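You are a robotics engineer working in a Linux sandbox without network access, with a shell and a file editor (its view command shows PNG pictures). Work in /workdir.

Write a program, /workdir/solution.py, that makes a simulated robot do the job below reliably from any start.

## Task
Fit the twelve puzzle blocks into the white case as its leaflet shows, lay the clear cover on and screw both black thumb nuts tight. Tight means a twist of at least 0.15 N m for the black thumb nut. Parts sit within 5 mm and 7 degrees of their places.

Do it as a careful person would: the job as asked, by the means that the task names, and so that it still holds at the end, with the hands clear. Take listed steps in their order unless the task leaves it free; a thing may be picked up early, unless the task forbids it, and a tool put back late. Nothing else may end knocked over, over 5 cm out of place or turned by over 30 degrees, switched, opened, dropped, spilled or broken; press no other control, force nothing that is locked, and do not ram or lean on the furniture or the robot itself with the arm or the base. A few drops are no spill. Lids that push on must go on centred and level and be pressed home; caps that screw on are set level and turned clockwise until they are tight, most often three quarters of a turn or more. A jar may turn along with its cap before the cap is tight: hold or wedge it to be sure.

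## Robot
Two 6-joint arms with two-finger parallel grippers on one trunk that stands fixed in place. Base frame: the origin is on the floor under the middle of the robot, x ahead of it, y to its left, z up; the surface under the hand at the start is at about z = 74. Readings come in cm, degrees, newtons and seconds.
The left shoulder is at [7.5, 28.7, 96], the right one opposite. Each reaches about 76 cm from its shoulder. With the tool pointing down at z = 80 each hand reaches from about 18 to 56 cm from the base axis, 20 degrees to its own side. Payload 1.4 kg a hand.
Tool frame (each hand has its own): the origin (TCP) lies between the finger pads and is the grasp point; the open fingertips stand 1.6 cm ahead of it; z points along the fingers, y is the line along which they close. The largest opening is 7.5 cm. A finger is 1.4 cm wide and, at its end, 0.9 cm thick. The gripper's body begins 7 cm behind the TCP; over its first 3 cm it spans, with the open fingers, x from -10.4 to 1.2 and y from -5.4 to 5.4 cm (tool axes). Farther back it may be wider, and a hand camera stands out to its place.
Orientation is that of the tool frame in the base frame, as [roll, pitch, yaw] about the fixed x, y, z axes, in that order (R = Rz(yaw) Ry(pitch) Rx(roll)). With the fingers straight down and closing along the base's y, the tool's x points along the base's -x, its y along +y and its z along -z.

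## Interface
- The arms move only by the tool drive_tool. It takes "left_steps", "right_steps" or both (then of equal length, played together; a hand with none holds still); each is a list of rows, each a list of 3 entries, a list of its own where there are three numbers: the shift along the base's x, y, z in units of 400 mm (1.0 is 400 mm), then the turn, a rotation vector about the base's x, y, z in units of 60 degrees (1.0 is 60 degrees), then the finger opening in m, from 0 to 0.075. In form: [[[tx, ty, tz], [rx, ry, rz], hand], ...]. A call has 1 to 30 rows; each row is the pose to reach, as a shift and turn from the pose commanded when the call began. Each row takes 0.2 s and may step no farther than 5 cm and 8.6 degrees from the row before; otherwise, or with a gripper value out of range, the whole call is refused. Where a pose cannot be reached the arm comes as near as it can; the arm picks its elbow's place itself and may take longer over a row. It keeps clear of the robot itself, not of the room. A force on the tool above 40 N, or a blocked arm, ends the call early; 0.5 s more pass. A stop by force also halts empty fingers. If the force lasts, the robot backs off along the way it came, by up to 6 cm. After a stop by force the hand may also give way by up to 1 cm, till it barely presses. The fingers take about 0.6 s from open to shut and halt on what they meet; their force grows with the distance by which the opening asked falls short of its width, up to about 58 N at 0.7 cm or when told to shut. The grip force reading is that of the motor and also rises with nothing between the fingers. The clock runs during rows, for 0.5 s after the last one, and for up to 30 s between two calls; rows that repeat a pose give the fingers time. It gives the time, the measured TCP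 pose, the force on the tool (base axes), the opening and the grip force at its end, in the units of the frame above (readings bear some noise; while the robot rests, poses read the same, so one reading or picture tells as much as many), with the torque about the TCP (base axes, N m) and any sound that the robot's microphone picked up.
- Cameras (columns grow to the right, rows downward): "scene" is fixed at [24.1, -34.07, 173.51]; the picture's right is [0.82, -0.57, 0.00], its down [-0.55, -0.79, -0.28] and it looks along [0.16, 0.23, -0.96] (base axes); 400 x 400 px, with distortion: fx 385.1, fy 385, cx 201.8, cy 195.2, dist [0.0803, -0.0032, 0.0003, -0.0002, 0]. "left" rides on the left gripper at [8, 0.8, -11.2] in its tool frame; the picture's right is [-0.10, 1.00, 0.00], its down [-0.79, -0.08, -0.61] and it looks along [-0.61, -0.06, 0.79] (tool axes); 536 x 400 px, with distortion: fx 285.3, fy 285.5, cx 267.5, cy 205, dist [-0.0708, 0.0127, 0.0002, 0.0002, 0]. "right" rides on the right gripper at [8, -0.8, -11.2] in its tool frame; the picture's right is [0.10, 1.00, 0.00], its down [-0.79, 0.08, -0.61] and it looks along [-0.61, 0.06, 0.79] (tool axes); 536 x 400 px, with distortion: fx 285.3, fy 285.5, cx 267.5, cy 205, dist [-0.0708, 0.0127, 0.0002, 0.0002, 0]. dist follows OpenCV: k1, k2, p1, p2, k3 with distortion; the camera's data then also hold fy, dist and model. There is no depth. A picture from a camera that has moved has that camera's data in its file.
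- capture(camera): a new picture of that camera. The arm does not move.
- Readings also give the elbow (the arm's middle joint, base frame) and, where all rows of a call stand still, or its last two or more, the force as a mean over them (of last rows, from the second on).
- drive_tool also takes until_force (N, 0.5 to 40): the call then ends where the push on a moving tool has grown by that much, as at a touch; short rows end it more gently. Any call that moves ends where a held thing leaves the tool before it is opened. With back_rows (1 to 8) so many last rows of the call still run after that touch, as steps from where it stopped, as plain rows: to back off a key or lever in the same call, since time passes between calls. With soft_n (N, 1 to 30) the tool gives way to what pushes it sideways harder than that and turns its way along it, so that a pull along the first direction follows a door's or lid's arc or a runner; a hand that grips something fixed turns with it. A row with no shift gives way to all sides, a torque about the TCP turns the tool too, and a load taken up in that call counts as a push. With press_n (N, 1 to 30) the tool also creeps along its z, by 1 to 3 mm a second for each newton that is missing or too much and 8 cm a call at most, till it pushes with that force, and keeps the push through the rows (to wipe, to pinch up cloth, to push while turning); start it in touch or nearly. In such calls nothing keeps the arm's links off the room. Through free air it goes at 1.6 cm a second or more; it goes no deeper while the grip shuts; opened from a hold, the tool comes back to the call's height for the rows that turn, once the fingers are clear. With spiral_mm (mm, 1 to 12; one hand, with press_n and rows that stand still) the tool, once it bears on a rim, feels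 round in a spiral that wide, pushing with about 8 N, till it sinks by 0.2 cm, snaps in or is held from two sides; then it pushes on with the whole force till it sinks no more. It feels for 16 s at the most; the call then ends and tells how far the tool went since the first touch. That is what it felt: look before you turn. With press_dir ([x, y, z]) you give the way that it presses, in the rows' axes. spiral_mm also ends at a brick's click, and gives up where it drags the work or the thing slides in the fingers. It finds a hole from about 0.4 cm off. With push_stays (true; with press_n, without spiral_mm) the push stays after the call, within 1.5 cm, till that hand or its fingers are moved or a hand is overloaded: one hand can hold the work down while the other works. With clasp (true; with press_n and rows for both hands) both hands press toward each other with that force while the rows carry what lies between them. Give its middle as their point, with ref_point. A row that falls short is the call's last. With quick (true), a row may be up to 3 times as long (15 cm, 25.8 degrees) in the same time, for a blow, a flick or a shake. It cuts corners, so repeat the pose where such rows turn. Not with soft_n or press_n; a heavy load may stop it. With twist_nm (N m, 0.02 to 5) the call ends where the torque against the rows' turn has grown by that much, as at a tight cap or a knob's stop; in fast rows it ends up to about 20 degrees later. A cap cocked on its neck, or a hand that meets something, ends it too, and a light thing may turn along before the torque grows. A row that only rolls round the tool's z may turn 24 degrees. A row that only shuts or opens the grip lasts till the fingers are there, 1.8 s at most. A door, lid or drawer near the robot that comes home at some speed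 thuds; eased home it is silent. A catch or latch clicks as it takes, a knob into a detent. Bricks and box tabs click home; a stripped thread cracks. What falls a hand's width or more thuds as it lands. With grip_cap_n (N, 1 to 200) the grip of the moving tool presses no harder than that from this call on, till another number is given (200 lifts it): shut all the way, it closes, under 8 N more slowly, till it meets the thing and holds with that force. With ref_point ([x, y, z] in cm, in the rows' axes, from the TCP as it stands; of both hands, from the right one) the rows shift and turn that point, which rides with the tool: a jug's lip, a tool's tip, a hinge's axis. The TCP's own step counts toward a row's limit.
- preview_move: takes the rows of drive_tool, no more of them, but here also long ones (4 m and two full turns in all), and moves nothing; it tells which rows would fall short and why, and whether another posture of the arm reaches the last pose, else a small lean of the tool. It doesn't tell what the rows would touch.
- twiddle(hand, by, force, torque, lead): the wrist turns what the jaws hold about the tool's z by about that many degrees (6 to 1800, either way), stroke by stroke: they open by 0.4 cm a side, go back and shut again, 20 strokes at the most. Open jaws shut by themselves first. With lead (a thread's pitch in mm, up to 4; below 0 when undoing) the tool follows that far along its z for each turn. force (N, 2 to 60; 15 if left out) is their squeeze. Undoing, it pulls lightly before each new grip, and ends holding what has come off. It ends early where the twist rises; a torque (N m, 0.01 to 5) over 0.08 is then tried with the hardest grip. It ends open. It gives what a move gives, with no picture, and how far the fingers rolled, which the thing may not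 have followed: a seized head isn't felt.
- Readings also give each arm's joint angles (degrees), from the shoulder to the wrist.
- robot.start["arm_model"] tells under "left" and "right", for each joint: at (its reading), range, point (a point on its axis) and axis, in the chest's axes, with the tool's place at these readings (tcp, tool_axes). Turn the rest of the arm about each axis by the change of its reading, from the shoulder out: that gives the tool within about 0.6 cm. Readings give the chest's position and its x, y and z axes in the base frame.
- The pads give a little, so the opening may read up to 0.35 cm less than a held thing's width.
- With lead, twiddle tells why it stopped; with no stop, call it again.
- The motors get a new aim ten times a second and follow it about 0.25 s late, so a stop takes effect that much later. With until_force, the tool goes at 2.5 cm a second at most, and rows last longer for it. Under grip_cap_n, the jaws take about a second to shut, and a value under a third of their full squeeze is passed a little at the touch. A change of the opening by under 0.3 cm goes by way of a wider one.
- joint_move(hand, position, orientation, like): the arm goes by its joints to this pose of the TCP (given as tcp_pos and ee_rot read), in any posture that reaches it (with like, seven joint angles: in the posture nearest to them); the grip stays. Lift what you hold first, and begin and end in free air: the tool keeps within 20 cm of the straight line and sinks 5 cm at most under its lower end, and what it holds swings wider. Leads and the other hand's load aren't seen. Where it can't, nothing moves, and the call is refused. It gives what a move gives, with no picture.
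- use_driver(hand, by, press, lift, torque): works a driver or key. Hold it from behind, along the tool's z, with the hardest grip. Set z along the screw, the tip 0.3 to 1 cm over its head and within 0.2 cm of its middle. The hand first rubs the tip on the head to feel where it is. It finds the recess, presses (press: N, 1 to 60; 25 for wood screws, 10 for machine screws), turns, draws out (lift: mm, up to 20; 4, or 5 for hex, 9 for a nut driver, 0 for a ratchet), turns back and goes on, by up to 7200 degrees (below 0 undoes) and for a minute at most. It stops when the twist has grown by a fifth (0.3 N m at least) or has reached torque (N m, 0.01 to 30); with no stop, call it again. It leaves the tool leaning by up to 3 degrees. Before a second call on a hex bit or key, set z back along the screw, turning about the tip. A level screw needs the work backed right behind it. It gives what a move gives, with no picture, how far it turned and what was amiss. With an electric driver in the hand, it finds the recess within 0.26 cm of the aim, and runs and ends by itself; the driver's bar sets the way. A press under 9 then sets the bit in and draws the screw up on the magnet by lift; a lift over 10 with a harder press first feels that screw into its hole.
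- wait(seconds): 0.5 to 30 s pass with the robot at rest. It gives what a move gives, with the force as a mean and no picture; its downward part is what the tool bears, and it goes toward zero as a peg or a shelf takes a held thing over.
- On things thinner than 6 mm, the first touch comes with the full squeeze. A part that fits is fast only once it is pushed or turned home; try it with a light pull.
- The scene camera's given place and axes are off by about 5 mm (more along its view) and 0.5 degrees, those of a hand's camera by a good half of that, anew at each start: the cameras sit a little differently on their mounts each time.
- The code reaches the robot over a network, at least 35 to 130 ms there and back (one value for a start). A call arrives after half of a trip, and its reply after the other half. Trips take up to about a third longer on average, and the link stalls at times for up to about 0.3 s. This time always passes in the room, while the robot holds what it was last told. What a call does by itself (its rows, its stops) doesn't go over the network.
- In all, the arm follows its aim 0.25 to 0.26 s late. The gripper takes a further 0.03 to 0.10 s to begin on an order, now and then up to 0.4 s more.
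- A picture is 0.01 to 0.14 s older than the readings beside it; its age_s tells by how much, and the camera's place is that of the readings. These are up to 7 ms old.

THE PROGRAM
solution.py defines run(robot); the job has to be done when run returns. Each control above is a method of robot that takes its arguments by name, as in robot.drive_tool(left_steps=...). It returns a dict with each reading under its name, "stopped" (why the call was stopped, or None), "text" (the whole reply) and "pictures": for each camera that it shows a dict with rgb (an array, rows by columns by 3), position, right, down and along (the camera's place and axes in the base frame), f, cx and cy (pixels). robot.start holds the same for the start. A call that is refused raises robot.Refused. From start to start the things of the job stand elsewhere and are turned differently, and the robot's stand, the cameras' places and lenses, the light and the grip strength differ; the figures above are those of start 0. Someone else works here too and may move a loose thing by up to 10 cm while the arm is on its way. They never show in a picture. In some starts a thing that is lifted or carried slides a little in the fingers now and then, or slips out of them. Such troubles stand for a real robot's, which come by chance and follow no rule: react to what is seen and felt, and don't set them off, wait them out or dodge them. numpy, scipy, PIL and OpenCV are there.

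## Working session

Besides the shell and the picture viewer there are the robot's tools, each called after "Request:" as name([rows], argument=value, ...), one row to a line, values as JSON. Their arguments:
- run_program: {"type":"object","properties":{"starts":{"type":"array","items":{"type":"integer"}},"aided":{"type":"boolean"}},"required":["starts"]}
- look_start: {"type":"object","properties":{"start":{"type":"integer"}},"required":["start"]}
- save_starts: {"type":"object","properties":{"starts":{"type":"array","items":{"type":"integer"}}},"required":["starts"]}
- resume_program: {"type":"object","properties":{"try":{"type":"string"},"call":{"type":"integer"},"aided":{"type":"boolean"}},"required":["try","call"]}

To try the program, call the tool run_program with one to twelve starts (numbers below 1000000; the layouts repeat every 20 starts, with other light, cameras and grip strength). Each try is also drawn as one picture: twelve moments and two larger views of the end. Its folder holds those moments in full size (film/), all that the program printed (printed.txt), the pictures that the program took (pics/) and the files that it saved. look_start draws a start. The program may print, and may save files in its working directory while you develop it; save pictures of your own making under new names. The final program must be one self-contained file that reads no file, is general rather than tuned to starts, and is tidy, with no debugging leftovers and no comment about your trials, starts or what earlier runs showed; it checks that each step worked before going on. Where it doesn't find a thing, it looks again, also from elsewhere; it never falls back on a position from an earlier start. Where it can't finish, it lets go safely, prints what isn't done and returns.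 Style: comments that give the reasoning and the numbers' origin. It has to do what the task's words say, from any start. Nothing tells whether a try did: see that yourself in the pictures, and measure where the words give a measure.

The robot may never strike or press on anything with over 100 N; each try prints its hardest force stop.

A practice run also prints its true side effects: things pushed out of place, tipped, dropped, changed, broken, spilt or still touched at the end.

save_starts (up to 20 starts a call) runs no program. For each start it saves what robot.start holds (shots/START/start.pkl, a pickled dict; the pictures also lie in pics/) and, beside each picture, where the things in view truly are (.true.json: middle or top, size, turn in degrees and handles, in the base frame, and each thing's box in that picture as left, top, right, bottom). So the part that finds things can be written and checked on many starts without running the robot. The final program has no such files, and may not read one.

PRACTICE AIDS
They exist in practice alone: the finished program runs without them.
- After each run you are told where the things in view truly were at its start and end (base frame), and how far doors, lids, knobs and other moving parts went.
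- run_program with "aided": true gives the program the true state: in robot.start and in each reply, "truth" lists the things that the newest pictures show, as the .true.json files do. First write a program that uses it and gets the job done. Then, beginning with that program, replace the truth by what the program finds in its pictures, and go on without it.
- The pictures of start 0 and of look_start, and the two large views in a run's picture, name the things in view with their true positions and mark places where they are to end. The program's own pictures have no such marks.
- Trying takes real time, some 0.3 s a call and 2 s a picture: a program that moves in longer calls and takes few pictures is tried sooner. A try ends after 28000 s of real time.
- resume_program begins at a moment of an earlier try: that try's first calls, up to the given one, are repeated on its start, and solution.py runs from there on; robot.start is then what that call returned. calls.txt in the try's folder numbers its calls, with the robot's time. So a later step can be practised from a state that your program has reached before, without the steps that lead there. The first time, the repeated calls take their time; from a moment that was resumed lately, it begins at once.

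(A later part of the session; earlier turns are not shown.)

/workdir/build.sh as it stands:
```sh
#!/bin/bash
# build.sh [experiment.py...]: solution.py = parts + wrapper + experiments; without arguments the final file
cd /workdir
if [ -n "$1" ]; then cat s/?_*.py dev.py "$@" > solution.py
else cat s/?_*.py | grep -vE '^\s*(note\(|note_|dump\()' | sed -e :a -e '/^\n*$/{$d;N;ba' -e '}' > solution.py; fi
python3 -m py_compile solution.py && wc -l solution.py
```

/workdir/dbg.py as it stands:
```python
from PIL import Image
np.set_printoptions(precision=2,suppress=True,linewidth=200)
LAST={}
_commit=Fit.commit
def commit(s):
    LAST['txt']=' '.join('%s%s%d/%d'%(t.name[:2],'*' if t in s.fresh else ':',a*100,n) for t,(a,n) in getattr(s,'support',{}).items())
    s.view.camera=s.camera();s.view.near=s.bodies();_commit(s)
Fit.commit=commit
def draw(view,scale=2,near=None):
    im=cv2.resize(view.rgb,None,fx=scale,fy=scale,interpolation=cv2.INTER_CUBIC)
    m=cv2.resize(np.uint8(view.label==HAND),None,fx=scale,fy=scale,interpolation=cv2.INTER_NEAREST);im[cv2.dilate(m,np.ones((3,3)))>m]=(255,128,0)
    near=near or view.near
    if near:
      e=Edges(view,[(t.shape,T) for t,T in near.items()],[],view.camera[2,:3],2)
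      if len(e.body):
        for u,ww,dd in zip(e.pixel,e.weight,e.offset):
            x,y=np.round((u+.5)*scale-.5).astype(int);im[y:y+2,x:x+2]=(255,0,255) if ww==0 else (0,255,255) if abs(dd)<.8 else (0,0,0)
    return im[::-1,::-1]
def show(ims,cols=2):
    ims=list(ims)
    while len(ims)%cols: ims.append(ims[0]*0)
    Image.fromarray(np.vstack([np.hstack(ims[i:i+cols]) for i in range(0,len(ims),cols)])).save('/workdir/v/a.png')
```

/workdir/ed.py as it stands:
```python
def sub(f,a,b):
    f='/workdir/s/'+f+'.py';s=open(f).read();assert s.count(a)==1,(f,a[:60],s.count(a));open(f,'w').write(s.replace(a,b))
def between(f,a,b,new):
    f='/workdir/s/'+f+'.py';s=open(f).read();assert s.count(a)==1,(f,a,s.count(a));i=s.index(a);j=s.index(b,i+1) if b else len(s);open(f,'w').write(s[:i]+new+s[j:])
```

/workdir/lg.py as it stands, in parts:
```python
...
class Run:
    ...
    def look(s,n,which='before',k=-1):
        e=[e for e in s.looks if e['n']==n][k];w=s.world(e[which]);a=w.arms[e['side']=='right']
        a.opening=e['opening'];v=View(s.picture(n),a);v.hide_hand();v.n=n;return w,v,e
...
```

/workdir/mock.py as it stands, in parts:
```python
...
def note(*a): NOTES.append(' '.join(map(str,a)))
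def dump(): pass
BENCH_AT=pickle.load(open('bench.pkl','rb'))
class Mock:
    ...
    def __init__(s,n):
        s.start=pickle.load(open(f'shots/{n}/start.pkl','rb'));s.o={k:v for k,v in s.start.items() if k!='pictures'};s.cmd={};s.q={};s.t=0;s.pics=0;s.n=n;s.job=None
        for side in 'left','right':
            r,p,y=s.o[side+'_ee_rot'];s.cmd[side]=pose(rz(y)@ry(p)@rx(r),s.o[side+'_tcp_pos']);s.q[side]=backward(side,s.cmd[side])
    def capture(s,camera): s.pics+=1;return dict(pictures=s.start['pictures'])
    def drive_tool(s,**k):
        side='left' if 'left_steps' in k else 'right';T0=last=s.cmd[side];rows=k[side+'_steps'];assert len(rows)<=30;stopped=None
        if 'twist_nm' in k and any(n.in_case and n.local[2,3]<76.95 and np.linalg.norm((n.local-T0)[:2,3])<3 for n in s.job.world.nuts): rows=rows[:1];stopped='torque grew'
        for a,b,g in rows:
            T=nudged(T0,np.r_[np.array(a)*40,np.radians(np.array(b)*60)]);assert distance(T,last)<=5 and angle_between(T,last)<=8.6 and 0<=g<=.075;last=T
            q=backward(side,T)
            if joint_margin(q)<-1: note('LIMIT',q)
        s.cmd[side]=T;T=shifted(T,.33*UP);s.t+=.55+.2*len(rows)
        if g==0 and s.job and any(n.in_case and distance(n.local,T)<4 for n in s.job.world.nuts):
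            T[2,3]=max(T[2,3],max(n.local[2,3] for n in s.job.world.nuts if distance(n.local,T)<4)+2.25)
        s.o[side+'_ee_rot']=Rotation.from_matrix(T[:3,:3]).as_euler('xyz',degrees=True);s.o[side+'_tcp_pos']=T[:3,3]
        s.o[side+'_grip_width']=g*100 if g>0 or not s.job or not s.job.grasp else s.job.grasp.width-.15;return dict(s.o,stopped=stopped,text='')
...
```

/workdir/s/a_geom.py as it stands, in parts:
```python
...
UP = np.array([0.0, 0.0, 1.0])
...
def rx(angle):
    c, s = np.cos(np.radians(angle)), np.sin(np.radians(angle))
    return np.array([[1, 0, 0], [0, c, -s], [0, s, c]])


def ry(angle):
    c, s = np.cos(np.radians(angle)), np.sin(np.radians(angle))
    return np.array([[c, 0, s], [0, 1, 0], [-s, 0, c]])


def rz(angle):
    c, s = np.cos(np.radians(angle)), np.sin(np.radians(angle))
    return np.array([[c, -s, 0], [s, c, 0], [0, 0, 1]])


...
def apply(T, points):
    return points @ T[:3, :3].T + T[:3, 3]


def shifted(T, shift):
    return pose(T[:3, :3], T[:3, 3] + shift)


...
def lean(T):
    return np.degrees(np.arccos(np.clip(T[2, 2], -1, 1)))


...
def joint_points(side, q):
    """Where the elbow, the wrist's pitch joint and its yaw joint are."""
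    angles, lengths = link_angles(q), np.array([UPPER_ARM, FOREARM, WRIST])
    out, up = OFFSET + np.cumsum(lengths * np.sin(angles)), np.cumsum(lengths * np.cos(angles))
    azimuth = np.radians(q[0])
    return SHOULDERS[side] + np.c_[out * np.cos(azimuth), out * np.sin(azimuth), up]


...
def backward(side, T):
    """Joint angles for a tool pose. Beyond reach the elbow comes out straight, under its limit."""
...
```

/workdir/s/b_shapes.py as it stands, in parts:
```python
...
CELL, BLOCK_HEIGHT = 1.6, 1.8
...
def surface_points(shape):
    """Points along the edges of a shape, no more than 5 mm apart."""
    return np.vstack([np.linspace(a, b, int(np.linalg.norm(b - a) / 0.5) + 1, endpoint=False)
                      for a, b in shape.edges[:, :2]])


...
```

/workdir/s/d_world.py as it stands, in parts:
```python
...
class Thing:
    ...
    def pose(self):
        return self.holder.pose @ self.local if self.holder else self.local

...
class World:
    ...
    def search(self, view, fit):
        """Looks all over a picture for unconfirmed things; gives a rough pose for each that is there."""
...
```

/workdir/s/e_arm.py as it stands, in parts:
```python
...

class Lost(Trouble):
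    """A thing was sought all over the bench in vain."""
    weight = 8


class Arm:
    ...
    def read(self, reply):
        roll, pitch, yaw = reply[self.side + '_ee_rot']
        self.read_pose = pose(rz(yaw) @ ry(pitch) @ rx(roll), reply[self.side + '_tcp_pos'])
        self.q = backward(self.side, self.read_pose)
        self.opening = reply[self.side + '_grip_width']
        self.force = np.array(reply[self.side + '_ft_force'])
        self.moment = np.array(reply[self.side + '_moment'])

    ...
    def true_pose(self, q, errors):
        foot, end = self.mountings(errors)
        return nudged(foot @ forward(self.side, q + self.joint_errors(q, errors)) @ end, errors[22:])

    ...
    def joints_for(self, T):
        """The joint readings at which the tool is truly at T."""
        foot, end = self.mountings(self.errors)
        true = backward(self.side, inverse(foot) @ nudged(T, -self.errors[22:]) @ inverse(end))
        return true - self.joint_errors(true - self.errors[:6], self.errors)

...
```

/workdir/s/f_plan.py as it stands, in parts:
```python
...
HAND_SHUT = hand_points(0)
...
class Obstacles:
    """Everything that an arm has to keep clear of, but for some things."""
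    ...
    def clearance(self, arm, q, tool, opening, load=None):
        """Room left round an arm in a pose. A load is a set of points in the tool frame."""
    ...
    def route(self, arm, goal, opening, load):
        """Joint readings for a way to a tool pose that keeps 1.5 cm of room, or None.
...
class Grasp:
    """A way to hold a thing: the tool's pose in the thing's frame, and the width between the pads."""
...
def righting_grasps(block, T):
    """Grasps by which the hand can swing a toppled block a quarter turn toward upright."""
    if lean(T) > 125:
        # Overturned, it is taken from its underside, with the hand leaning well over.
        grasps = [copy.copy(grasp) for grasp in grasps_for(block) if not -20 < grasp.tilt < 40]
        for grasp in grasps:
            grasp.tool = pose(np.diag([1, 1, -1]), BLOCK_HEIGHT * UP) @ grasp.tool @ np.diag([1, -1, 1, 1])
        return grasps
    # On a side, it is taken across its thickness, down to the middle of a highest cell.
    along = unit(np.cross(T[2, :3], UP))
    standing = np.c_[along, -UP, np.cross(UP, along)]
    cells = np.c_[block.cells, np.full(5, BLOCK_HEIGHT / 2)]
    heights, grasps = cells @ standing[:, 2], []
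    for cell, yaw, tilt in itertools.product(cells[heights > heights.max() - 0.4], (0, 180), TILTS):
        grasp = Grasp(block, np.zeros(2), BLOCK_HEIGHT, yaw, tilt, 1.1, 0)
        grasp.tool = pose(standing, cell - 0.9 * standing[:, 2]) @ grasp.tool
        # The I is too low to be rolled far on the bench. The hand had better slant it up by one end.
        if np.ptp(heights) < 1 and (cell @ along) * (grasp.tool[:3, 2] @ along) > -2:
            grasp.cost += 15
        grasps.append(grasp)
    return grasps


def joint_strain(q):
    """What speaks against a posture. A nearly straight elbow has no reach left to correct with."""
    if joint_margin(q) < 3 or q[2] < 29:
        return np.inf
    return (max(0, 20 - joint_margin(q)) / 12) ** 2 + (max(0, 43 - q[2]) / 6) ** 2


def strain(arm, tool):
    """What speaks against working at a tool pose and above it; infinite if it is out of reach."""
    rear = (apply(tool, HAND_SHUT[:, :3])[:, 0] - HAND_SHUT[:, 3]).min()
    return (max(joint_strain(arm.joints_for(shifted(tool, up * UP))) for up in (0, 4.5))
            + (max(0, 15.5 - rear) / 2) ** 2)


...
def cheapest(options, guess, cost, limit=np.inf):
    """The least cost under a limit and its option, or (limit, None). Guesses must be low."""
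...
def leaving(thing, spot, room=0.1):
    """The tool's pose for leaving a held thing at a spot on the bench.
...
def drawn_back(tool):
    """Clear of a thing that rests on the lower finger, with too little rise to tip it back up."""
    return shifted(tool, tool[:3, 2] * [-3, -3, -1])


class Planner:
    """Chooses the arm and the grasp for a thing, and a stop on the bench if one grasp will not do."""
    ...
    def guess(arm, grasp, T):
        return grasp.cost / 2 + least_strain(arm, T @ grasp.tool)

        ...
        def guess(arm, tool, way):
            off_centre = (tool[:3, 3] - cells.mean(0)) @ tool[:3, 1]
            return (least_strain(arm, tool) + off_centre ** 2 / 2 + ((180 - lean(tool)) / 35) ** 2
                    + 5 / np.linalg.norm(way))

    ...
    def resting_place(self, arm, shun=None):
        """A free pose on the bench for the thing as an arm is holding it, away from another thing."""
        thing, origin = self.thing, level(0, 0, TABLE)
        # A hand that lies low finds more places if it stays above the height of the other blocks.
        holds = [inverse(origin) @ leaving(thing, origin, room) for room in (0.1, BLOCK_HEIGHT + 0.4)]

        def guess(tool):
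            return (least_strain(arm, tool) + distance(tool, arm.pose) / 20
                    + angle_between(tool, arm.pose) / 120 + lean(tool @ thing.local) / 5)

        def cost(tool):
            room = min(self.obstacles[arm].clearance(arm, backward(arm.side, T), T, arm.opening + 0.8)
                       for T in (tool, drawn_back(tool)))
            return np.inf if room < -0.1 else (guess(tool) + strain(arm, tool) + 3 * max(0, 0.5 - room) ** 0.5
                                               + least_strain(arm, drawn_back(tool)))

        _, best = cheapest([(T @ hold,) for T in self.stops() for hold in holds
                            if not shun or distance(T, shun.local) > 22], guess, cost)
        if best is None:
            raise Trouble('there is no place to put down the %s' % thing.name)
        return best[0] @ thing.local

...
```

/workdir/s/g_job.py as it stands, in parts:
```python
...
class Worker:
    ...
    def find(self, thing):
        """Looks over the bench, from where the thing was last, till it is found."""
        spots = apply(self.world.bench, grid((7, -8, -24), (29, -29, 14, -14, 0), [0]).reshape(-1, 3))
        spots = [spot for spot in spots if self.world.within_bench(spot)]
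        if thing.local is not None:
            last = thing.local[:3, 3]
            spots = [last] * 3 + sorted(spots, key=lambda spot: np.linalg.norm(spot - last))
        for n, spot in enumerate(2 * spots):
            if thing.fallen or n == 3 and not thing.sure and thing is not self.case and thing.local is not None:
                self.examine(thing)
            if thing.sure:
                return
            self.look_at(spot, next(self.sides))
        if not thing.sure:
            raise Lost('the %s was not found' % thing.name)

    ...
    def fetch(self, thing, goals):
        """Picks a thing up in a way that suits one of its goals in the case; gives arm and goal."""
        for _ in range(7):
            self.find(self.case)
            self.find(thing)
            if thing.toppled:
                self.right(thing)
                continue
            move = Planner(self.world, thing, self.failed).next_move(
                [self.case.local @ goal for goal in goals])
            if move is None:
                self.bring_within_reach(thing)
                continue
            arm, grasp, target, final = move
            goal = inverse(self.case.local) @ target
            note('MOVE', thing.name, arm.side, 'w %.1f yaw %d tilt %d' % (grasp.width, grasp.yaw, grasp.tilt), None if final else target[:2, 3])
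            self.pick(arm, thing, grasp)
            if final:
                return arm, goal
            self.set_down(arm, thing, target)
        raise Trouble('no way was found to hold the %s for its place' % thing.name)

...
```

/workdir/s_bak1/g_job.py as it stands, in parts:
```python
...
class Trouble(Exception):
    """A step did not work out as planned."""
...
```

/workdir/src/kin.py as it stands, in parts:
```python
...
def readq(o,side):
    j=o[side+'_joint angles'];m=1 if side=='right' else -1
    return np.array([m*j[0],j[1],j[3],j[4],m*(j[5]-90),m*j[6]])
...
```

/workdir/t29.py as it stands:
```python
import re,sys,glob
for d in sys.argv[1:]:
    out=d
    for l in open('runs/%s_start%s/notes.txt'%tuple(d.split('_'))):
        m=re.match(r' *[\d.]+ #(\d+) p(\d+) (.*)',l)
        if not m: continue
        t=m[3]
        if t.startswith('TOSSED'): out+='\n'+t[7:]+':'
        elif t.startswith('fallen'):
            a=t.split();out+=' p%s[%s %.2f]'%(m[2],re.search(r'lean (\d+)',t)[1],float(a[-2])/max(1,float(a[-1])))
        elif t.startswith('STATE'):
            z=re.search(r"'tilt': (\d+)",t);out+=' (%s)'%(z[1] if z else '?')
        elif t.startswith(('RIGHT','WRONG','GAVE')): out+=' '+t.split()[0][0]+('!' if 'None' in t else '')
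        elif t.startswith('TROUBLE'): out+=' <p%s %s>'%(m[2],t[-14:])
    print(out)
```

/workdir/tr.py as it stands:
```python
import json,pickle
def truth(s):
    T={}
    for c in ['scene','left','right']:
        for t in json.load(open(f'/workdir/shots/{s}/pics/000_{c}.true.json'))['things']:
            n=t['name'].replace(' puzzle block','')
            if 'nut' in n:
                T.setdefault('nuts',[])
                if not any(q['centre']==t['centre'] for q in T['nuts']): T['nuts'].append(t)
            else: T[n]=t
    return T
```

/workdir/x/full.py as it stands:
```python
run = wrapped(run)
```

Request:
run_program(starts=[1,6,7], aided=true)

```text
start 1: the program ran to its end; ended at 780 s after 311 calls; force stops 0; side effects: none; picture: runs/026_start1/film.png
truly, at the start (base frame, cm): puzzle case middle [38.0, -4.9, 75.9], turned -86.0 degrees; straight puzzle block middle [52.2, 26.4, 74.9], turned -7.0 degrees; squat puzzle block middle [32.4, 20.7, 74.9], turned 3.0 degrees; branched puzzle block middle [51.2, -28.6, 74.9], turned -112.0 degrees; corner puzzle block middle [31.6, -35.8, 74.9], turned 151.0 degrees; elbow puzzle block middle [59.5, -32.8, 74.9], turned 149.0 degrees; cross puzzle block middle [44.3, 25.7, 74.9], turned -69.0 degrees; forked puzzle block middle [31.5, -25.5, 74.9], turned 160.0 degrees; zigzag puzzle block middle [42.0, 15.7, 74.9], turned -37.0 degrees; arch puzzle block middle [43.4, -21.6, 74.9], turned -39.0 degrees; hammer puzzle block middle [50.7, 14.9, 74.9], turned -139.0 degrees; stair puzzle block middle [68.2, 23.8, 74.9], turned 62.0 degrees; stepped puzzle block middle [44.6, -30.7, 74.9], turned 95.0 degrees; window cover middle [51.5, -6.0, 75.1], turned -90.0 degrees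; black thumb nut middle [30.2, 12.0, 74.7], turned 20.0 degrees; black thumb nut middle [32.0, 27.1, 74.7], turned 17.0 degrees
truly, at the end (base frame, cm): puzzle case middle [38.0, -4.9, 75.9], turned -86.0 degrees; straight puzzle block middle [49.4, 9.1, 74.8], turned 1.0 degrees; squat puzzle block middle [30.9, 20.0, 74.9], turned 60.0 degrees; branched puzzle block middle [49.1, -23.6, 74.9], turned -178.0 degrees; corner puzzle block middle [31.6, -35.8, 74.9], turned 151.0 degrees; elbow puzzle block middle [36.5, 22.6, 74.9], turned -22.0 degrees; cross puzzle block middle [44.3, 25.7, 74.9], turned -69.0 degrees; forked puzzle block middle [31.5, -25.5, 74.9], turned 160.0 degrees; zigzag puzzle block middle [42.0, 15.7, 74.9], turned -37.0 degrees; arch puzzle block middle [43.4, -21.6, 74.9], turned -39.0 degrees; hammer puzzle block middle [50.3, 17.8, 74.9], turned -143.0 degrees; stepped puzzle block middle [31.6, -18.7, 74.9], turned 1.0 degrees; window cover middle [51.5, -6.0, 75.1], turned -90.0 degrees; black thumb nut middle [30.2, 12.0, 74.7], turned 20.0 degrees; black thumb nut middle [32.0, 27.1, 74.7], turned 17.0 degrees; brass thumb nut middle [36.5, -43.5, 74.7], turned 0.0 degrees
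Held up, as the right arm did not get there (out of reach).
Held up, as there is no free way for the right arm.
Held up, as the right arm did not get there (out of reach).
Held up, as the left arm did not get there (out of reach).
Held up, as there is no free way for the left arm.
sim 780 real 797 cpu 260 pics 116

start 6: the program ran to its end; ended at 637 s after 239 calls; force stops 0; side effects: none; picture: runs/026_start6/film.png
truly, at the start (base frame, cm): puzzle case middle [29.5, -11.2, 75.9], turned -89.0 degrees; straight puzzle block middle [42.5, 8.0, 74.9], turned 41.0 degrees; squat puzzle block middle [33.6, 19.6, 74.9], turned 73.0 degrees; branched puzzle block middle [50.8, -29.1, 74.9], turned -84.0 degrees; corner puzzle block middle [55.6, -39.5, 74.9], turned 64.0 degrees; elbow puzzle block middle [44.5, -37.5, 74.9], turned -99.0 degrees; cross puzzle block middle [43.3, 22.4, 74.9], turned 87.0 degrees; forked puzzle block middle [27.5, -42.5, 74.9], turned 79.0 degrees; zigzag puzzle block middle [25.2, 7.9, 74.9], turned -10.0 degrees; arch puzzle block middle [25.0, -33.0, 74.9], turned 65.0 degrees; hammer puzzle block middle [53.8, 23.3, 74.9], turned 164.0 degrees; stair puzzle block middle [58.9, 15.5, 74.9], turned 89.0 degrees; stepped puzzle block middle [35.8, -28.9, 74.9], turned -70.0 degrees; window cover middle [43.5, -10.8, 75.1], turned -94.0 degrees; black thumb nut middle [34.3, 6.1, 74.7], turned 84.0 degrees; black thumb nut middle [52.7, 15.6, 74.7], turned -174.0 degrees
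truly, at the end (base frame, cm): puzzle case middle [29.5, -11.2, 75.9], turned -89.0 degrees; straight puzzle block middle [38.2, 10.9, 74.8], turned -36.0 degrees; squat puzzle block middle [26.9, 12.5, 74.9], turned -3.0 degrees; branched puzzle block middle [45.2, -28.2, 74.9], turned 65.0 degrees; corner puzzle block middle [55.6, -39.5, 74.9], turned 64.0 degrees; elbow puzzle block middle [29.3, -26.7, 74.9], turned 0.0 degrees; cross puzzle block middle [43.3, 22.4, 74.9], turned 87.0 degrees; forked puzzle block middle [27.5, -42.5, 74.9], turned 79.0 degrees; zigzag puzzle block middle [25.2, 7.7, 74.9], turned -9.0 degrees; arch puzzle block middle [25.0, -33.0, 74.9], turned 65.0 degrees; hammer puzzle block middle [53.8, 23.3, 74.9], turned 164.0 degrees; stair puzzle block middle [58.9, 15.5, 74.9], turned 89.0 degrees; stepped puzzle block middle [41.4, -37.0, 74.9], turned -59.0 degrees; window cover middle [43.5, -10.8, 75.1], turned -94.0 degrees; black thumb nut middle [34.3, 6.0, 74.7], turned 84.0 degrees; black thumb nut middle [52.7, 15.6, 74.7], turned -174.0 degrees
Held up, as there is no free way for the right arm.
Held up, as there is no free way for the right arm.
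Held up, as there is no free way for the right arm.
Held up, as there is no free way for the right arm.
Held up, as there is no free way for the right arm.
Held up, as there is no free way for the right arm.
Held up, as there is no free way for the right arm.
Held up, as there is no free way for the right arm.
Held up, as there is no free way for the right arm.
Held up, as there is no free way for the right arm.
Held up, as there is no free way for the right arm.
Held up, as there is no free way for the right arm.
Held up, as there is no free way for the right arm.
Held up, as there is no free way for the right arm.
Held up, as there is no free way for the right arm.
Held up, as there is no free way for the right arm.
Held up, as there is no free way for the right arm.
Held up, as there is no free way for the right arm.
Held up, as there is no free way for the right arm.
Held up, as there is no free way for the right arm.
Held up, as there is no free way for the right arm.
Withdrawing is held up, as there is no free way for the right arm.
sim 637 real 725 cpu 276 pics 102

start 7: the program ran to its end; ended at 767 s after 315 calls; force stops 0; side effects: none; picture: runs/026_start7/film.png
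truly, at the start (base frame, cm): puzzle case middle [36.6, -2.3, 75.9], turned 83.0 degrees; straight puzzle block middle [60.8, 30.5, 74.9], turned 86.0 degrees; squat puzzle block middle [29.4, 19.4, 74.9], turned -52.0 degrees; branched puzzle block middle [55.1, -22.4, 74.9], turned -91.0 degrees; corner puzzle block middle [41.2, -32.8, 74.9], turned -95.0 degrees; elbow puzzle block middle [42.0, -24.1, 74.9], turned 20.0 degrees; cross puzzle block middle [34.9, 26.6, 74.9], turned -164.0 degrees; forked puzzle block middle [32.8, -24.8, 74.9], turned -174.0 degrees; zigzag puzzle block middle [50.4, 16.2, 74.9], turned 67.0 degrees; arch puzzle block middle [34.3, -36.9, 74.9], turned 178.0 degrees; hammer puzzle block middle [66.4, 24.0, 74.9], turned 156.0 degrees; stair puzzle block middle [51.5, 24.3, 74.9], turned 144.0 degrees; stepped puzzle block middle [49.0, -32.6, 74.9], turned 53.0 degrees; window cover middle [50.7, -5.7, 75.1], turned -92.0 degrees; black thumb nut middle [33.3, 12.9, 74.7], turned 114.0 degrees; black thumb nut middle [40.2, 18.6, 74.7], turned -10.0 degrees
truly, at the end (base frame, cm): puzzle case middle [36.6, -2.3, 75.9], turned 83.0 degrees; straight puzzle block middle [36.6, -22.9, 74.8], turned -98.0 degrees; squat puzzle block middle [42.7, -26.1, 74.9], turned -75.0 degrees; branched puzzle block middle [51.9, -21.4, 74.9], turned -89.0 degrees; corner puzzle block middle [41.2, -32.8, 74.9], turned -95.0 degrees; elbow puzzle block middle [39.4, 13.2, 74.9], turned -119.0 degrees; cross puzzle block middle [34.9, 26.6, 74.9], turned -164.0 degrees; forked puzzle block middle [32.8, -25.0, 74.9], turned -175.0 degrees; arch puzzle block middle [34.3, -36.9, 74.9], turned 178.0 degrees; hammer puzzle block middle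 [66.4, 24.0, 74.9], turned 156.0 degrees; stair puzzle block middle [51.5, 24.3, 74.9], turned 144.0 degrees; stepped puzzle block middle [51.8, -31.7, 74.9], turned -1.0 degrees; window cover middle [50.7, -5.7, 75.1], turned -92.0 degrees; black thumb nut middle [33.3, 12.9, 74.7], turned 114.0 degrees; brass thumb nut middle [36.5, -43.5, 74.7], turned 0.0 degrees; clamp bar middle [44.6, -54.0, 74.4], turned -90.0 degrees
Held up, as there is no free way for the right arm.
Held up, as there is no free way for the right arm.
Held up, as the left arm did not get there (out of reach).
Held up, as the right arm did not get there (out of reach).
Held up, as there is no free way for the left arm.
Held up, as the right arm did not get there (out of reach).
Held up, as the right arm did not get there (out of reach).
sim 767 real 793 cpu 259 pics 117
```

```bash
cd /workdir; export OMP_NUM_THREADS=1; python3 t29.py 026_1 026_6 026_7 | sed -E 's/( <p[0-9]+ [^>]*>)\1+/\1*/g' | cut -c1-330; python3 - <<'EOF'
from lg import *
for name in '026_1','026_7':
    r=Run(name)
    for c in r.calls:
        if c['name']=='drive_tool' and 'out of reach' in c['o']['text']:
            side='left' if 'left_steps' in c['kw'] else 'right';o=c['o']
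            t=o['text'];i=t.index('out of reach')
            print(name,c['n'],c['pic'],side,np.round(o[side+'_tcp_pos']),np.round(o[side+'_joint angles']),t[max(0,i-100):i+160].replace('\n',' '))
EOF
```

```text
026_1
Y: p22[88 0.97] (90) R p31[1 0.96] (0) <p35 (out of reach)> (0)
L: p46[1 0.97] (0) <p49  the right arm> (0) <p56 (out of reach)> (0) <p63 (out of reach)> (0) <p70 r the left arm> (0)
I: p81[90 0.98] (90) R p90[89 0.99] (90) R p99[89 0.98] (90) R p107[91 0.98] (90) R p116[94 0.97] (90)
026_6
Y: p22[2 0.93] (0)
Y: p30[1 0.93] (0)
L: p37[1 0.94] (0) <p40  the right arm> (0)
N: p50[2 0.96] (0) <p53  the right arm> (0)
P: p63[2 0.94] (0)
P: p72[0 0.95] (0)
I: p79[92 0.98] (90) R <p83  the right arm> <p84  the right arm> <p85  the right arm> <p86  the right arm> <p87  the right arm> <p88  the right arm> <p89  the right arm> <p90  the right arm> <p91  the right arm> <p92  the right arm> <p93  the right arm> <p94  the right arm> <p95  the right arm> <p96  the right arm> <p97  the rig
026_7 <p18  the right arm> (0) <p24  the right arm> (0)
L: p35[1 0.98] (0) <p39 (out of reach)> (0) <p46 (out of reach)> (0)
N: p56[2 0.95] (0) <p61 r the left arm> (0)
P: p73[0 0.94] (0)
I: p82[94 0.97] (90) R p91[92 0.97] (90) R <p96 (out of reach)> p100[90 0.97] (90) R p109[86 0.96] (90) R <p113 (out of reach)> p117[88 0.98] (90)
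026_1 88 35 right [ 34. -21.  79.] [ 44.  39.   0. 165. -78. 132. -43.] gles: [43.6, 39.1, 0.0, 165.1, -77.8, 131.8, -42.7] right_elbow: [19.56, -16.97, 116.45] right hand out of reach, approached as far as the arm can: row 2 (row 2: the arm would meet the robot's body; short by 0.3 cm and 1.0 degrees) right joints allow a turn ab
026_1 148 56 right [ 29. -19.  80.] [ 46.  41.   0. 110.  58. 134.  49.] angles: [46.0, 41.1, 0.0, 109.8, 58.4, 133.8, 49.1] right_elbow: [19.49, -16.26, 115.76] right hand out of reach, approached as far as the arm can: row 22 (row 22: the arm would meet the robot's body; short by 0.7 cm and 6.0 degrees) right joints allow a turn 
026_1 168 63 left [32. 19. 80.] [ 52.  23.   0. 148. -14. 149.   4.] nt angles: [52.1, 23.3, 0.0, 147.5, -14.2, 149.0, 4.5] left_elbow: [13.47, 20.14, 120.25] left hand out of reach, approached as far as the arm can: row 19 (row 19: the arm would meet the robot's body; short by 0.4 cm and 5.0 degrees) right_tcp_pos: [23.42, -38
026_7 102 39 left [ 30. -15.  80.] [ 62.  48.   0. 129. -64.  76. -84.] t angles: [62.4, 47.9, 0.0, 128.9, -63.9, 75.9, -83.5] left_elbow: [15.84, 10.98, 113.62] left hand out of reach, approached as far as the arm can: row 10 (row 10: the arm would meet the robot's body; short by 1.0 cm and 1.0 degrees) right_tcp_pos: [22.66, -38
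026_7 123 46 right [ 32. -17.  81.] [ 54.  22.   0. 145. -10. 147.   9.]  angles: [53.9, 21.7, 0.0, 144.8, -9.5, 147.4, 9.0] right_elbow: [12.93, -20.54, 120.21] right hand out of reach, approached as far as the arm can: row 16 (row 16: the arm would meet the robot's body; short by 1.1 cm and 5.0 degrees) right joints allow a turn 
026_7 260 96 right [ 34. -19.  79.] [ 52.  36.   0. 153. -46. 146. -39.] gles: [52.4, 35.7, 0.0, 152.6, -46.1, 145.5, -39.2] right_elbow: [16.41, -16.09, 117.56] right hand out of reach, approached as far as the arm can: row 3 (row 3: the arm would meet the robot's body; short by 0.5 cm and 0.0 degrees) right joints allow a turn ab
026_7 306 113 right [ 32. -19.  79.] [ 53.  40.   0. 124.  27. 152.  18.] angles: [53.4, 40.4, 0.0, 124.4, 27.1, 152.4, 17.5] right_elbow: [17.05, -14.61, 116.11] right hand out of reach, approached as far as the arm can: row 3 (row 3: the arm would meet the robot's body; short by 0.6 cm and 0.0 degrees) right joints allow a turn ab
```

```bash
cd /workdir; export OMP_NUM_THREADS=1; python3 - <<'EOF'
from lg import *
import re
def pts(c):
    side='left' if 'left_steps' in c['kw'] else 'right';o=c['o'];r_,p,y=o[side+'_ee_rot'];T=pose(rz(y)@ry(p)@rx(r_),o[side+'_tcp_pos']);q=backward(side,T)
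    return joint_points(side,q),(apply(T, HAND_SHUT[:, :3])[:, 0] - HAND_SHUT[:, 3]).min(),side
for name in '026_1','026_7','025_2':
    for c in Run(name).calls:
        if c['name']=='drive_tool' and 'out of reach' in c['o']['text']:
            P,rear,side=pts(c);print(name,c['n'],side,P[1:].round().tolist(),round(rear,1),re.search(r'\(row \d+: ([^;]*)',c['o']['text'])[1])
for s in (40,43,44,45,51,52,55,56,59):
    v=[pts(c) for c in Run('022_%d'%s).calls[34:] if c['name']=='drive_tool']
    v=[x for x in v if x[0][2,2]<108 and abs(x[0][1,1])<30]
    b=min(v,key=lambda x:x[0][1:,0].min());print(s,b[0][1:].round().tolist(),round(b[1],1))
EOF
```

```text
026_1 88 right [[16.0, -20.0, 92.0], [21.0, -16.0, 87.0]] 14.7 the arm would meet the robot's body
026_1 148 right [[31.0, -4.0, 97.0], [29.0, -6.0, 91.0]] 14.9 the arm would meet the robot's body
026_1 168 left [[20.0, 12.0, 97.0], [22.0, 10.0, 90.0]] 14.8 the arm would meet the robot's body
026_7 102 left [[19.0, 4.0, 90.0], [23.0, -2.0, 87.0]] 16.0 the arm would meet the robot's body
026_7 123 right [[20.0, -11.0, 98.0], [21.0, -9.0, 91.0]] 14.8 the arm would meet the robot's body
026_7 260 right [[18.0, -14.0, 92.0], [21.0, -11.0, 87.0]] 15.0 the arm would meet the robot's body
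026_7 306 right [[25.0, -5.0, 94.0], [24.0, -6.0, 87.0]] 14.6 the arm would meet the robot's body
025_2 219 left [[28.0, 45.0, 96.0], [27.0, 45.0, 88.0]] 15.2 the arm would meet the robot's body
025_2 220 left [[28.0, 45.0, 96.0], [27.0, 45.0, 88.0]] 15.2 the arm would meet the robot's body
025_2 246 right [[18.0, 10.0, 91.0], [20.0, 16.0, 88.0]] 14.3 the arm would meet the robot's body
40 [[35.0, 13.0, 102.0], [35.0, 13.0, 95.0]] 28.1
43 [[28.0, -14.0, 105.0], [28.0, -14.0, 98.0]] 19.6
44 [[30.0, 4.0, 99.0], [30.0, 4.0, 92.0]] 22.4
45 [[26.0, -17.0, 100.0], [26.0, -18.0, 93.0]] 20.6
51 [[33.0, -2.0, 105.0], [34.0, -0.0, 98.0]] 22.1
52 [[33.0, -10.0, 102.0], [34.0, -12.0, 94.0]] 19.6
55 [[32.0, -13.0, 102.0], [32.0, -14.0, 95.0]] 23.4
56 [[33.0, -8.0, 101.0], [33.0, -8.0, 94.0]] 24.8
59 [[26.0, -16.0, 99.0], [26.0, -17.0, 91.0]] 20.7
```

```bash
cd /workdir; export OMP_NUM_THREADS=1; python3 - <<'EOF'
from lg import *
r=Run('026_6');w,v,e=r.look(85,'after');a=v.arm;t=w.things['I']
print(a.pose[:3,3],a.q,a.opening,t.holder is a,lean(t.pose))
spot=Planner(w,t).resting_place(a);g=shifted(leaving(t,spot),2.5*UP);print(g[:3,3],a.joints_for(g))
ob=Obstacles(w,a);P=apply(t.local,surface_points(t.shape))
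print([ob.clearance(a,q,T,a.opening,P) for q,T in ((a.q,a.pose),(a.joints_for(g),g))])
for q in np.linspace(a.q,a.joints_for(g),9): T=a.true_pose(q,a.errors);print(T[:3,3],round(ob.clearance(a,q,T,a.opening,P),2))
print(ob.route(a,g,a.opening,t) is None)
EOF
```

```text
[35.13  7.01 81.23] [ 50.7   30.84 113.15  -7.04  -6.1   -6.27] 1.65 True 90.23330524129133
[42.55  7.26 79.88] [ 63.25  69.7   61.39  26.71  63.36 -24.58]
[2.0, np.float64(-0.596651141424239)]
[35.13  7.01 81.23] 2.0
[37.06  7.2  80.06] 2.0
[38.74  7.23 79.16] 2.0
[40.14  7.16 78.54] 1.22
[41.25  7.05 78.23] 0.69
[42.07  6.96 78.23] 0.58
[42.57  6.93 78.53] 0.89
[42.73  7.02 79.09] 0.4
[42.55  7.25 79.88] -0.6
True
```

```bash
cd /workdir; export OMP_NUM_THREADS=1; python3 - <<'EOF'
from ed import *
between('f_plan','''        grasp = Grasp(block, np.zeros(2), BLOCK_HEIGHT, yaw''','''def joint_strain''','''        grasp = Grasp(block, np.zeros(2), BLOCK_HEIGHT, yaw, tilt, 1.1, abs((cell - cells.mean(0)) @ along) / 4)
        grasp.tool = pose(standing, cell - 0.9 * standing[:, 2]) @ grasp.tool
        grasps.append(grasp)
    return grasps


''')
sub('f_plan','''def strain(arm, tool):
''','''def strain(arm, tool, rearmost=15.5):
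''')
sub('f_plan','(max(0, 15.5 - rear) / 2)','(max(0, rearmost - rear) / 2)')
between('f_plan','''                       for T in (tool, drawn_back(tool)))''','''        _, best = cheapest([(T @ hold,)''','''                       for T in (tool, drawn_back(tool), shifted(tool, 3.8 * UP)))
            if room < -0.1:
                return np.inf
            return guess(tool) + strain(arm, drawn_back(tool), 18) + 3 * max(0, 0.5 - room) ** 0.5

''')
sub('g_job','''        raise Trouble('no way was found to hold the %s for its place' % thing.name)''','''        raise Lost('the %s could not be brought into a hold that suits its place' % thing.name)''')
sub('e_arm','''class Lost(Trouble):
    """A thing was sought all over the bench in vain."""''','''class Exhausted(Trouble):
    """A long search or a long series of tries was in vain."""''')
s=open('s/g_job.py').read().replace('raise Lost(','raise Exhausted(');open('s/g_job.py','w').write(s)
EOF
grep -n "Lost" s/*; (python3 mock.py 0 1 2 3 4 5 6 7 8 9 > /tmp/m1.txt &  python3 mock.py 10 11 12 13 14 15 16 17 18 19 > /tmp/m2.txt; wait); cat /tmp/m1.txt /tmp/m2.txt
```

```text
Traceback (most recent call last):
  File "/workdir/mock.py", line 65, in <module>
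    r,job=make(n);t0=time.time();NOTES.clear();play(r,job)
                                               ~~~~^^^^^^^
  File "/workdir/mock.py", line 50, in play
    with contextlib.redirect_stdout(io.StringIO()): job.persist(step)
                                                    ~~~~~~~~~~~^^^^^^
  File "/workdir/s/h_job.py", line 68, in persist
    if step():
       ~~~~^^
  File "/workdir/s/h_job.py", line 119, in fit_blocks
    return all(map(self.fit_block, blocks[::-1] if blocks[-1].in_case else blocks))
  File "/workdir/s/h_job.py", line 112, in fit_block
    self.put_in(block, goals, BLOCK_HEIGHT, block.shape.corners, 0.35)
    ~~~~~~~~~~~^^^^^^^^^^^^^^^^^^^^^^^^^^^^^^^^^^^^^^^^^^^^^^^^^^^^^^^
  File "/workdir/s/h_job.py", line 47, in put_in
    note('in hand', thing.name, 'lowest %.1f' % (10 * lowest), self.twist_off(thing, goal), 'F', arm.force)
                                                               ^^^^^^^^^^^^^^
AttributeError: 'Job' object has no attribute 'twist_off'
Traceback (most recent call last):
  File "/workdir/mock.py", line 65, in <module>
    r,job=make(n);t0=time.time();NOTES.clear();play(r,job)
                                               ~~~~^^^^^^^
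  File "/workdir/mock.py", line 50, in play
    with contextlib.redirect_stdout(io.StringIO()): job.persist(step)
                                                    ~~~~~~~~~~~^^^^^^
  File "/workdir/s/h_job.py", line 68, in persist
    if step():
       ~~~~^^
  File "/workdir/s/h_job.py", line 119, in fit_blocks
    return all(map(self.fit_block, blocks[::-1] if blocks[-1].in_case else blocks))
  File "/workdir/s/h_job.py", line 112, in fit_block
    self.put_in(block, goals, BLOCK_HEIGHT, block.shape.corners, 0.35)
    ~~~~~~~~~~~^^^^^^^^^^^^^^^^^^^^^^^^^^^^^^^^^^^^^^^^^^^^^^^^^^^^^^^
  File "/workdir/s/h_job.py", line 47, in put_in
    note('in hand', thing.name, 'lowest %.1f' % (10 * lowest), self.twist_off(thing, goal), 'F', arm.force)
                                                               ^^^^^^^^^^^^^^
AttributeError: 'Job' object has no attribute 'twist_off'
```

```bash
cd /workdir; export OMP_NUM_THREADS=1; sed -i "s/^def dump(): pass/def dump(): pass\nJob.twist_off=lambda *a:0/" mock.py; (timeout 560 python3 mock.py 0 1 2 3 4 5 6 7 8 9 > /tmp/m1.txt &  timeout 560 python3 mock.py 10 11 12 13 14 15 16 17 18 19 > /tmp/m2.txt; wait); cat /tmp/m1.txt /tmp/m2.txt
```

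```text
0 cpu 46 sim 729 pics 143 I:l0 P:l0 V:r0 Y:r22 X:l42s X:l0 L:r32s L:r0 Z:l22 F:r0 T:l0 U:r0 N:r0 W:l0 co:r22 fi:r0 turn:r160/0 se:l-12 turn:l160/0
1 cpu 31 sim 706 pics 138 I:l0 P:l0 V:r0 Y:r0 X:l0 L:r12 Z:l12 F:r0 T:l0 U:r0 N:r0 W:l42s W:l0 co:r12 fi:r0 turn:r160/0 se:l0 turn:l160/0
2 cpu 50 sim 752 pics 143 I:l0 P:l0 V:r0 Y:r0 X:l42s X:l0 L:r32s L:r0 Z:l0 F:r0 T:l0 U:r-12 N:r0 W:l0 co:l12 se:l0 turn:r160/0 fi:l-12 turn:l160/0
3 cpu 43 sim 753 pics 148 I:l42s I:l0 P:l0 V:r0 Y:r12 X:l0 L:r42s L:r0 Z:l0 F:r0 T:l-12 U:r0 N:r0 W:l0 co:l32s co:l0 fi:l0 turn:r160/0 se:l0 turn:l160/0
4 cpu 93 sim 853 pics 163 I:l52s I:l0 P:l0s P:l12 V:r0 Y:r22 X:l12 L:r22s L:r0 Z:l22 F:r0 T:l0 U:r0 N:r0 W:l12s W:r0 co:r-12 se:l22s se:r0 turn:r160/0 fi:l32s fi:l0 turn:l160/0
5 cpu 69 sim 784 pics 152 I:l12 P:r12 V:r0 Y:r0 X:l12 L:r0 Z:l-12 F:r0 T:l42s T:l0 U:r40D U:r22s U:r0 N:r0 W:l12 co:r-24 se:r-24 [no free way for the right arm] se:l0s se:r0 turn:r160/0 fi:l0 turn:r160/0
6 cpu 27 sim 705 pics 138 I:l0 P:l0 V:r-12 Y:r-12 X:l0 L:r0 Z:r0 F:r0 T:l-12 U:r0 N:r0 W:l52s W:l0 co:r0 fi:r0 turn:r160/0 se:l0 turn:l160/0
7 cpu 25 sim 711 pics 138 I:l22 P:l0 V:r0 Y:r0 X:l0 L:r0 Z:l0 F:r0 T:l32s T:l0 U:r0 N:r-12 W:l-12 co:r12 fi:r0 turn:r160/0 se:l0 turn:l160/0
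8 cpu 28 sim 717 pics 138 I:l52s I:l0 P:l0 V:l0 Y:r22 X:l0 L:r12 Z:l0 F:r12 T:l-12 U:r0 N:r0 W:l0 co:l12 se:l0 turn:r160/0 fi:l-12 turn:l160/0
9 cpu 28 sim 715 pics 138 I:l0 P:l0 V:r0 Y:r12 X:l0 L:r22s L:r0 Z:l0 F:r-12 T:l0 U:r-12 N:r0 W:l12 co:r0 fi:l0 turn:r160/0 se:l0 turn:l160/0
10 cpu 48 sim 710 pics 138 I:l0 P:l0 V:r0 Y:r12 X:l0 L:r0 Z:l0 F:r0 T:l0 U:r0 N:r0 W:l-12 co:l12 fi:l0 turn:r160/0 se:l32s se:l0 turn:l160/0
11 cpu 54 sim 786 pics 151 I:l44D I:l32s I:l0 P:l0 V:r0 Y:r0 X:l0 L:r52s L:r0 Z:l0 F:r0 T:l0 U:r0 N:r0s N:r0 W:l0 co:r22 se:l-12 turn:r160/0 fi:l0 turn:l160/0
12 cpu 64 sim 842 pics 158 I:l32s I:l0 P:l0 V:r0 Y:r12 X:l0 L:r12s L:r0 Z:l0 F:r0s F:r0 T:l0 U:r0 N:r12s N:r0 W:l0 co:l32s co:l0 fi:l0 turn:r160/0 se:l-24 turn:l160/0
13 cpu 68 sim 799 pics 153 I:l12 P:l0 V:r42s V:l12 Y:r22 X:l0 L:r32s L:l0 Z:l0 F:r12 T:l0 U:r0s U:r0 N:r0 W:l12 co:l-12 fi:l0 turn:r160/0 se:l42s se:l0 turn:l160/0
14 cpu 34 sim 730 pics 138 I:l12 P:l0 V:r0 Y:r12 X:l0 L:r0 Z:l0 F:r22s F:r0 T:l-12 U:r0 N:r0 W:l0 co:l-12 fi:l0 turn:r160/0 se:l0 turn:l160/0
15 cpu 74 sim 867 pics 169 I:l48D I:l32D I:l-24s I:l0 P:l0 V:r0 Y:r22 X:l0 L:r32s L:r12 Z:l0 F:l12s F:l0 T:l22s T:l0 U:r0 N:r0s N:r0 W:l0 co:l32s co:l0 fi:r0 turn:r160/0 se:l0 turn:l160/0
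16 cpu 32 sim 764 pics 143 I:l12 P:l0 V:r0 Y:r32s Y:l0 X:l0 L:r12 Z:l0 F:r0 T:l0 U:r-12 N:r0 W:l0 co:l22 se:l0 turn:r160/0 fi:l52s fi:l0 turn:l160/0
17 cpu 36 sim 722 pics 143 I:l0 P:l0 V:r0 Y:r42s Y:l0 X:l32s X:l0 L:r12 Z:l0 F:l12 T:l0 U:r0 N:r12 W:l12 co:l-12 se:l0 turn:r160/0 fi:l0 turn:l160/0
18 cpu 34 sim 762 pics 148 I:l0 P:l0 V:r0 Y:r32s Y:r0 X:l0 L:r22s L:r0 Z:l0 F:r0 T:l32s T:l0 U:r0 N:r0 W:l0 co:r12 fi:l0 turn:r160/0 se:l-24 turn:l160/0
19 cpu 37 sim 772 pics 148 I:l52s I:l0 P:l0s P:l12 V:r-12 Y:r-12 X:l12 L:r0 Z:r22 F:r0 T:l0 U:r0 N:r0 W:r0 co:r-12 se:l-12s se:r0 turn:r160/0 fi:l-24 turn:r160/0
```

```bash
cd /workdir; cp -r s s_bak9; ./build.sh x/full.py; df -h /workdir | tail -1
```

```text
2447 solution.py
/dev/vda        252G  3.1G   79G   4% /
```

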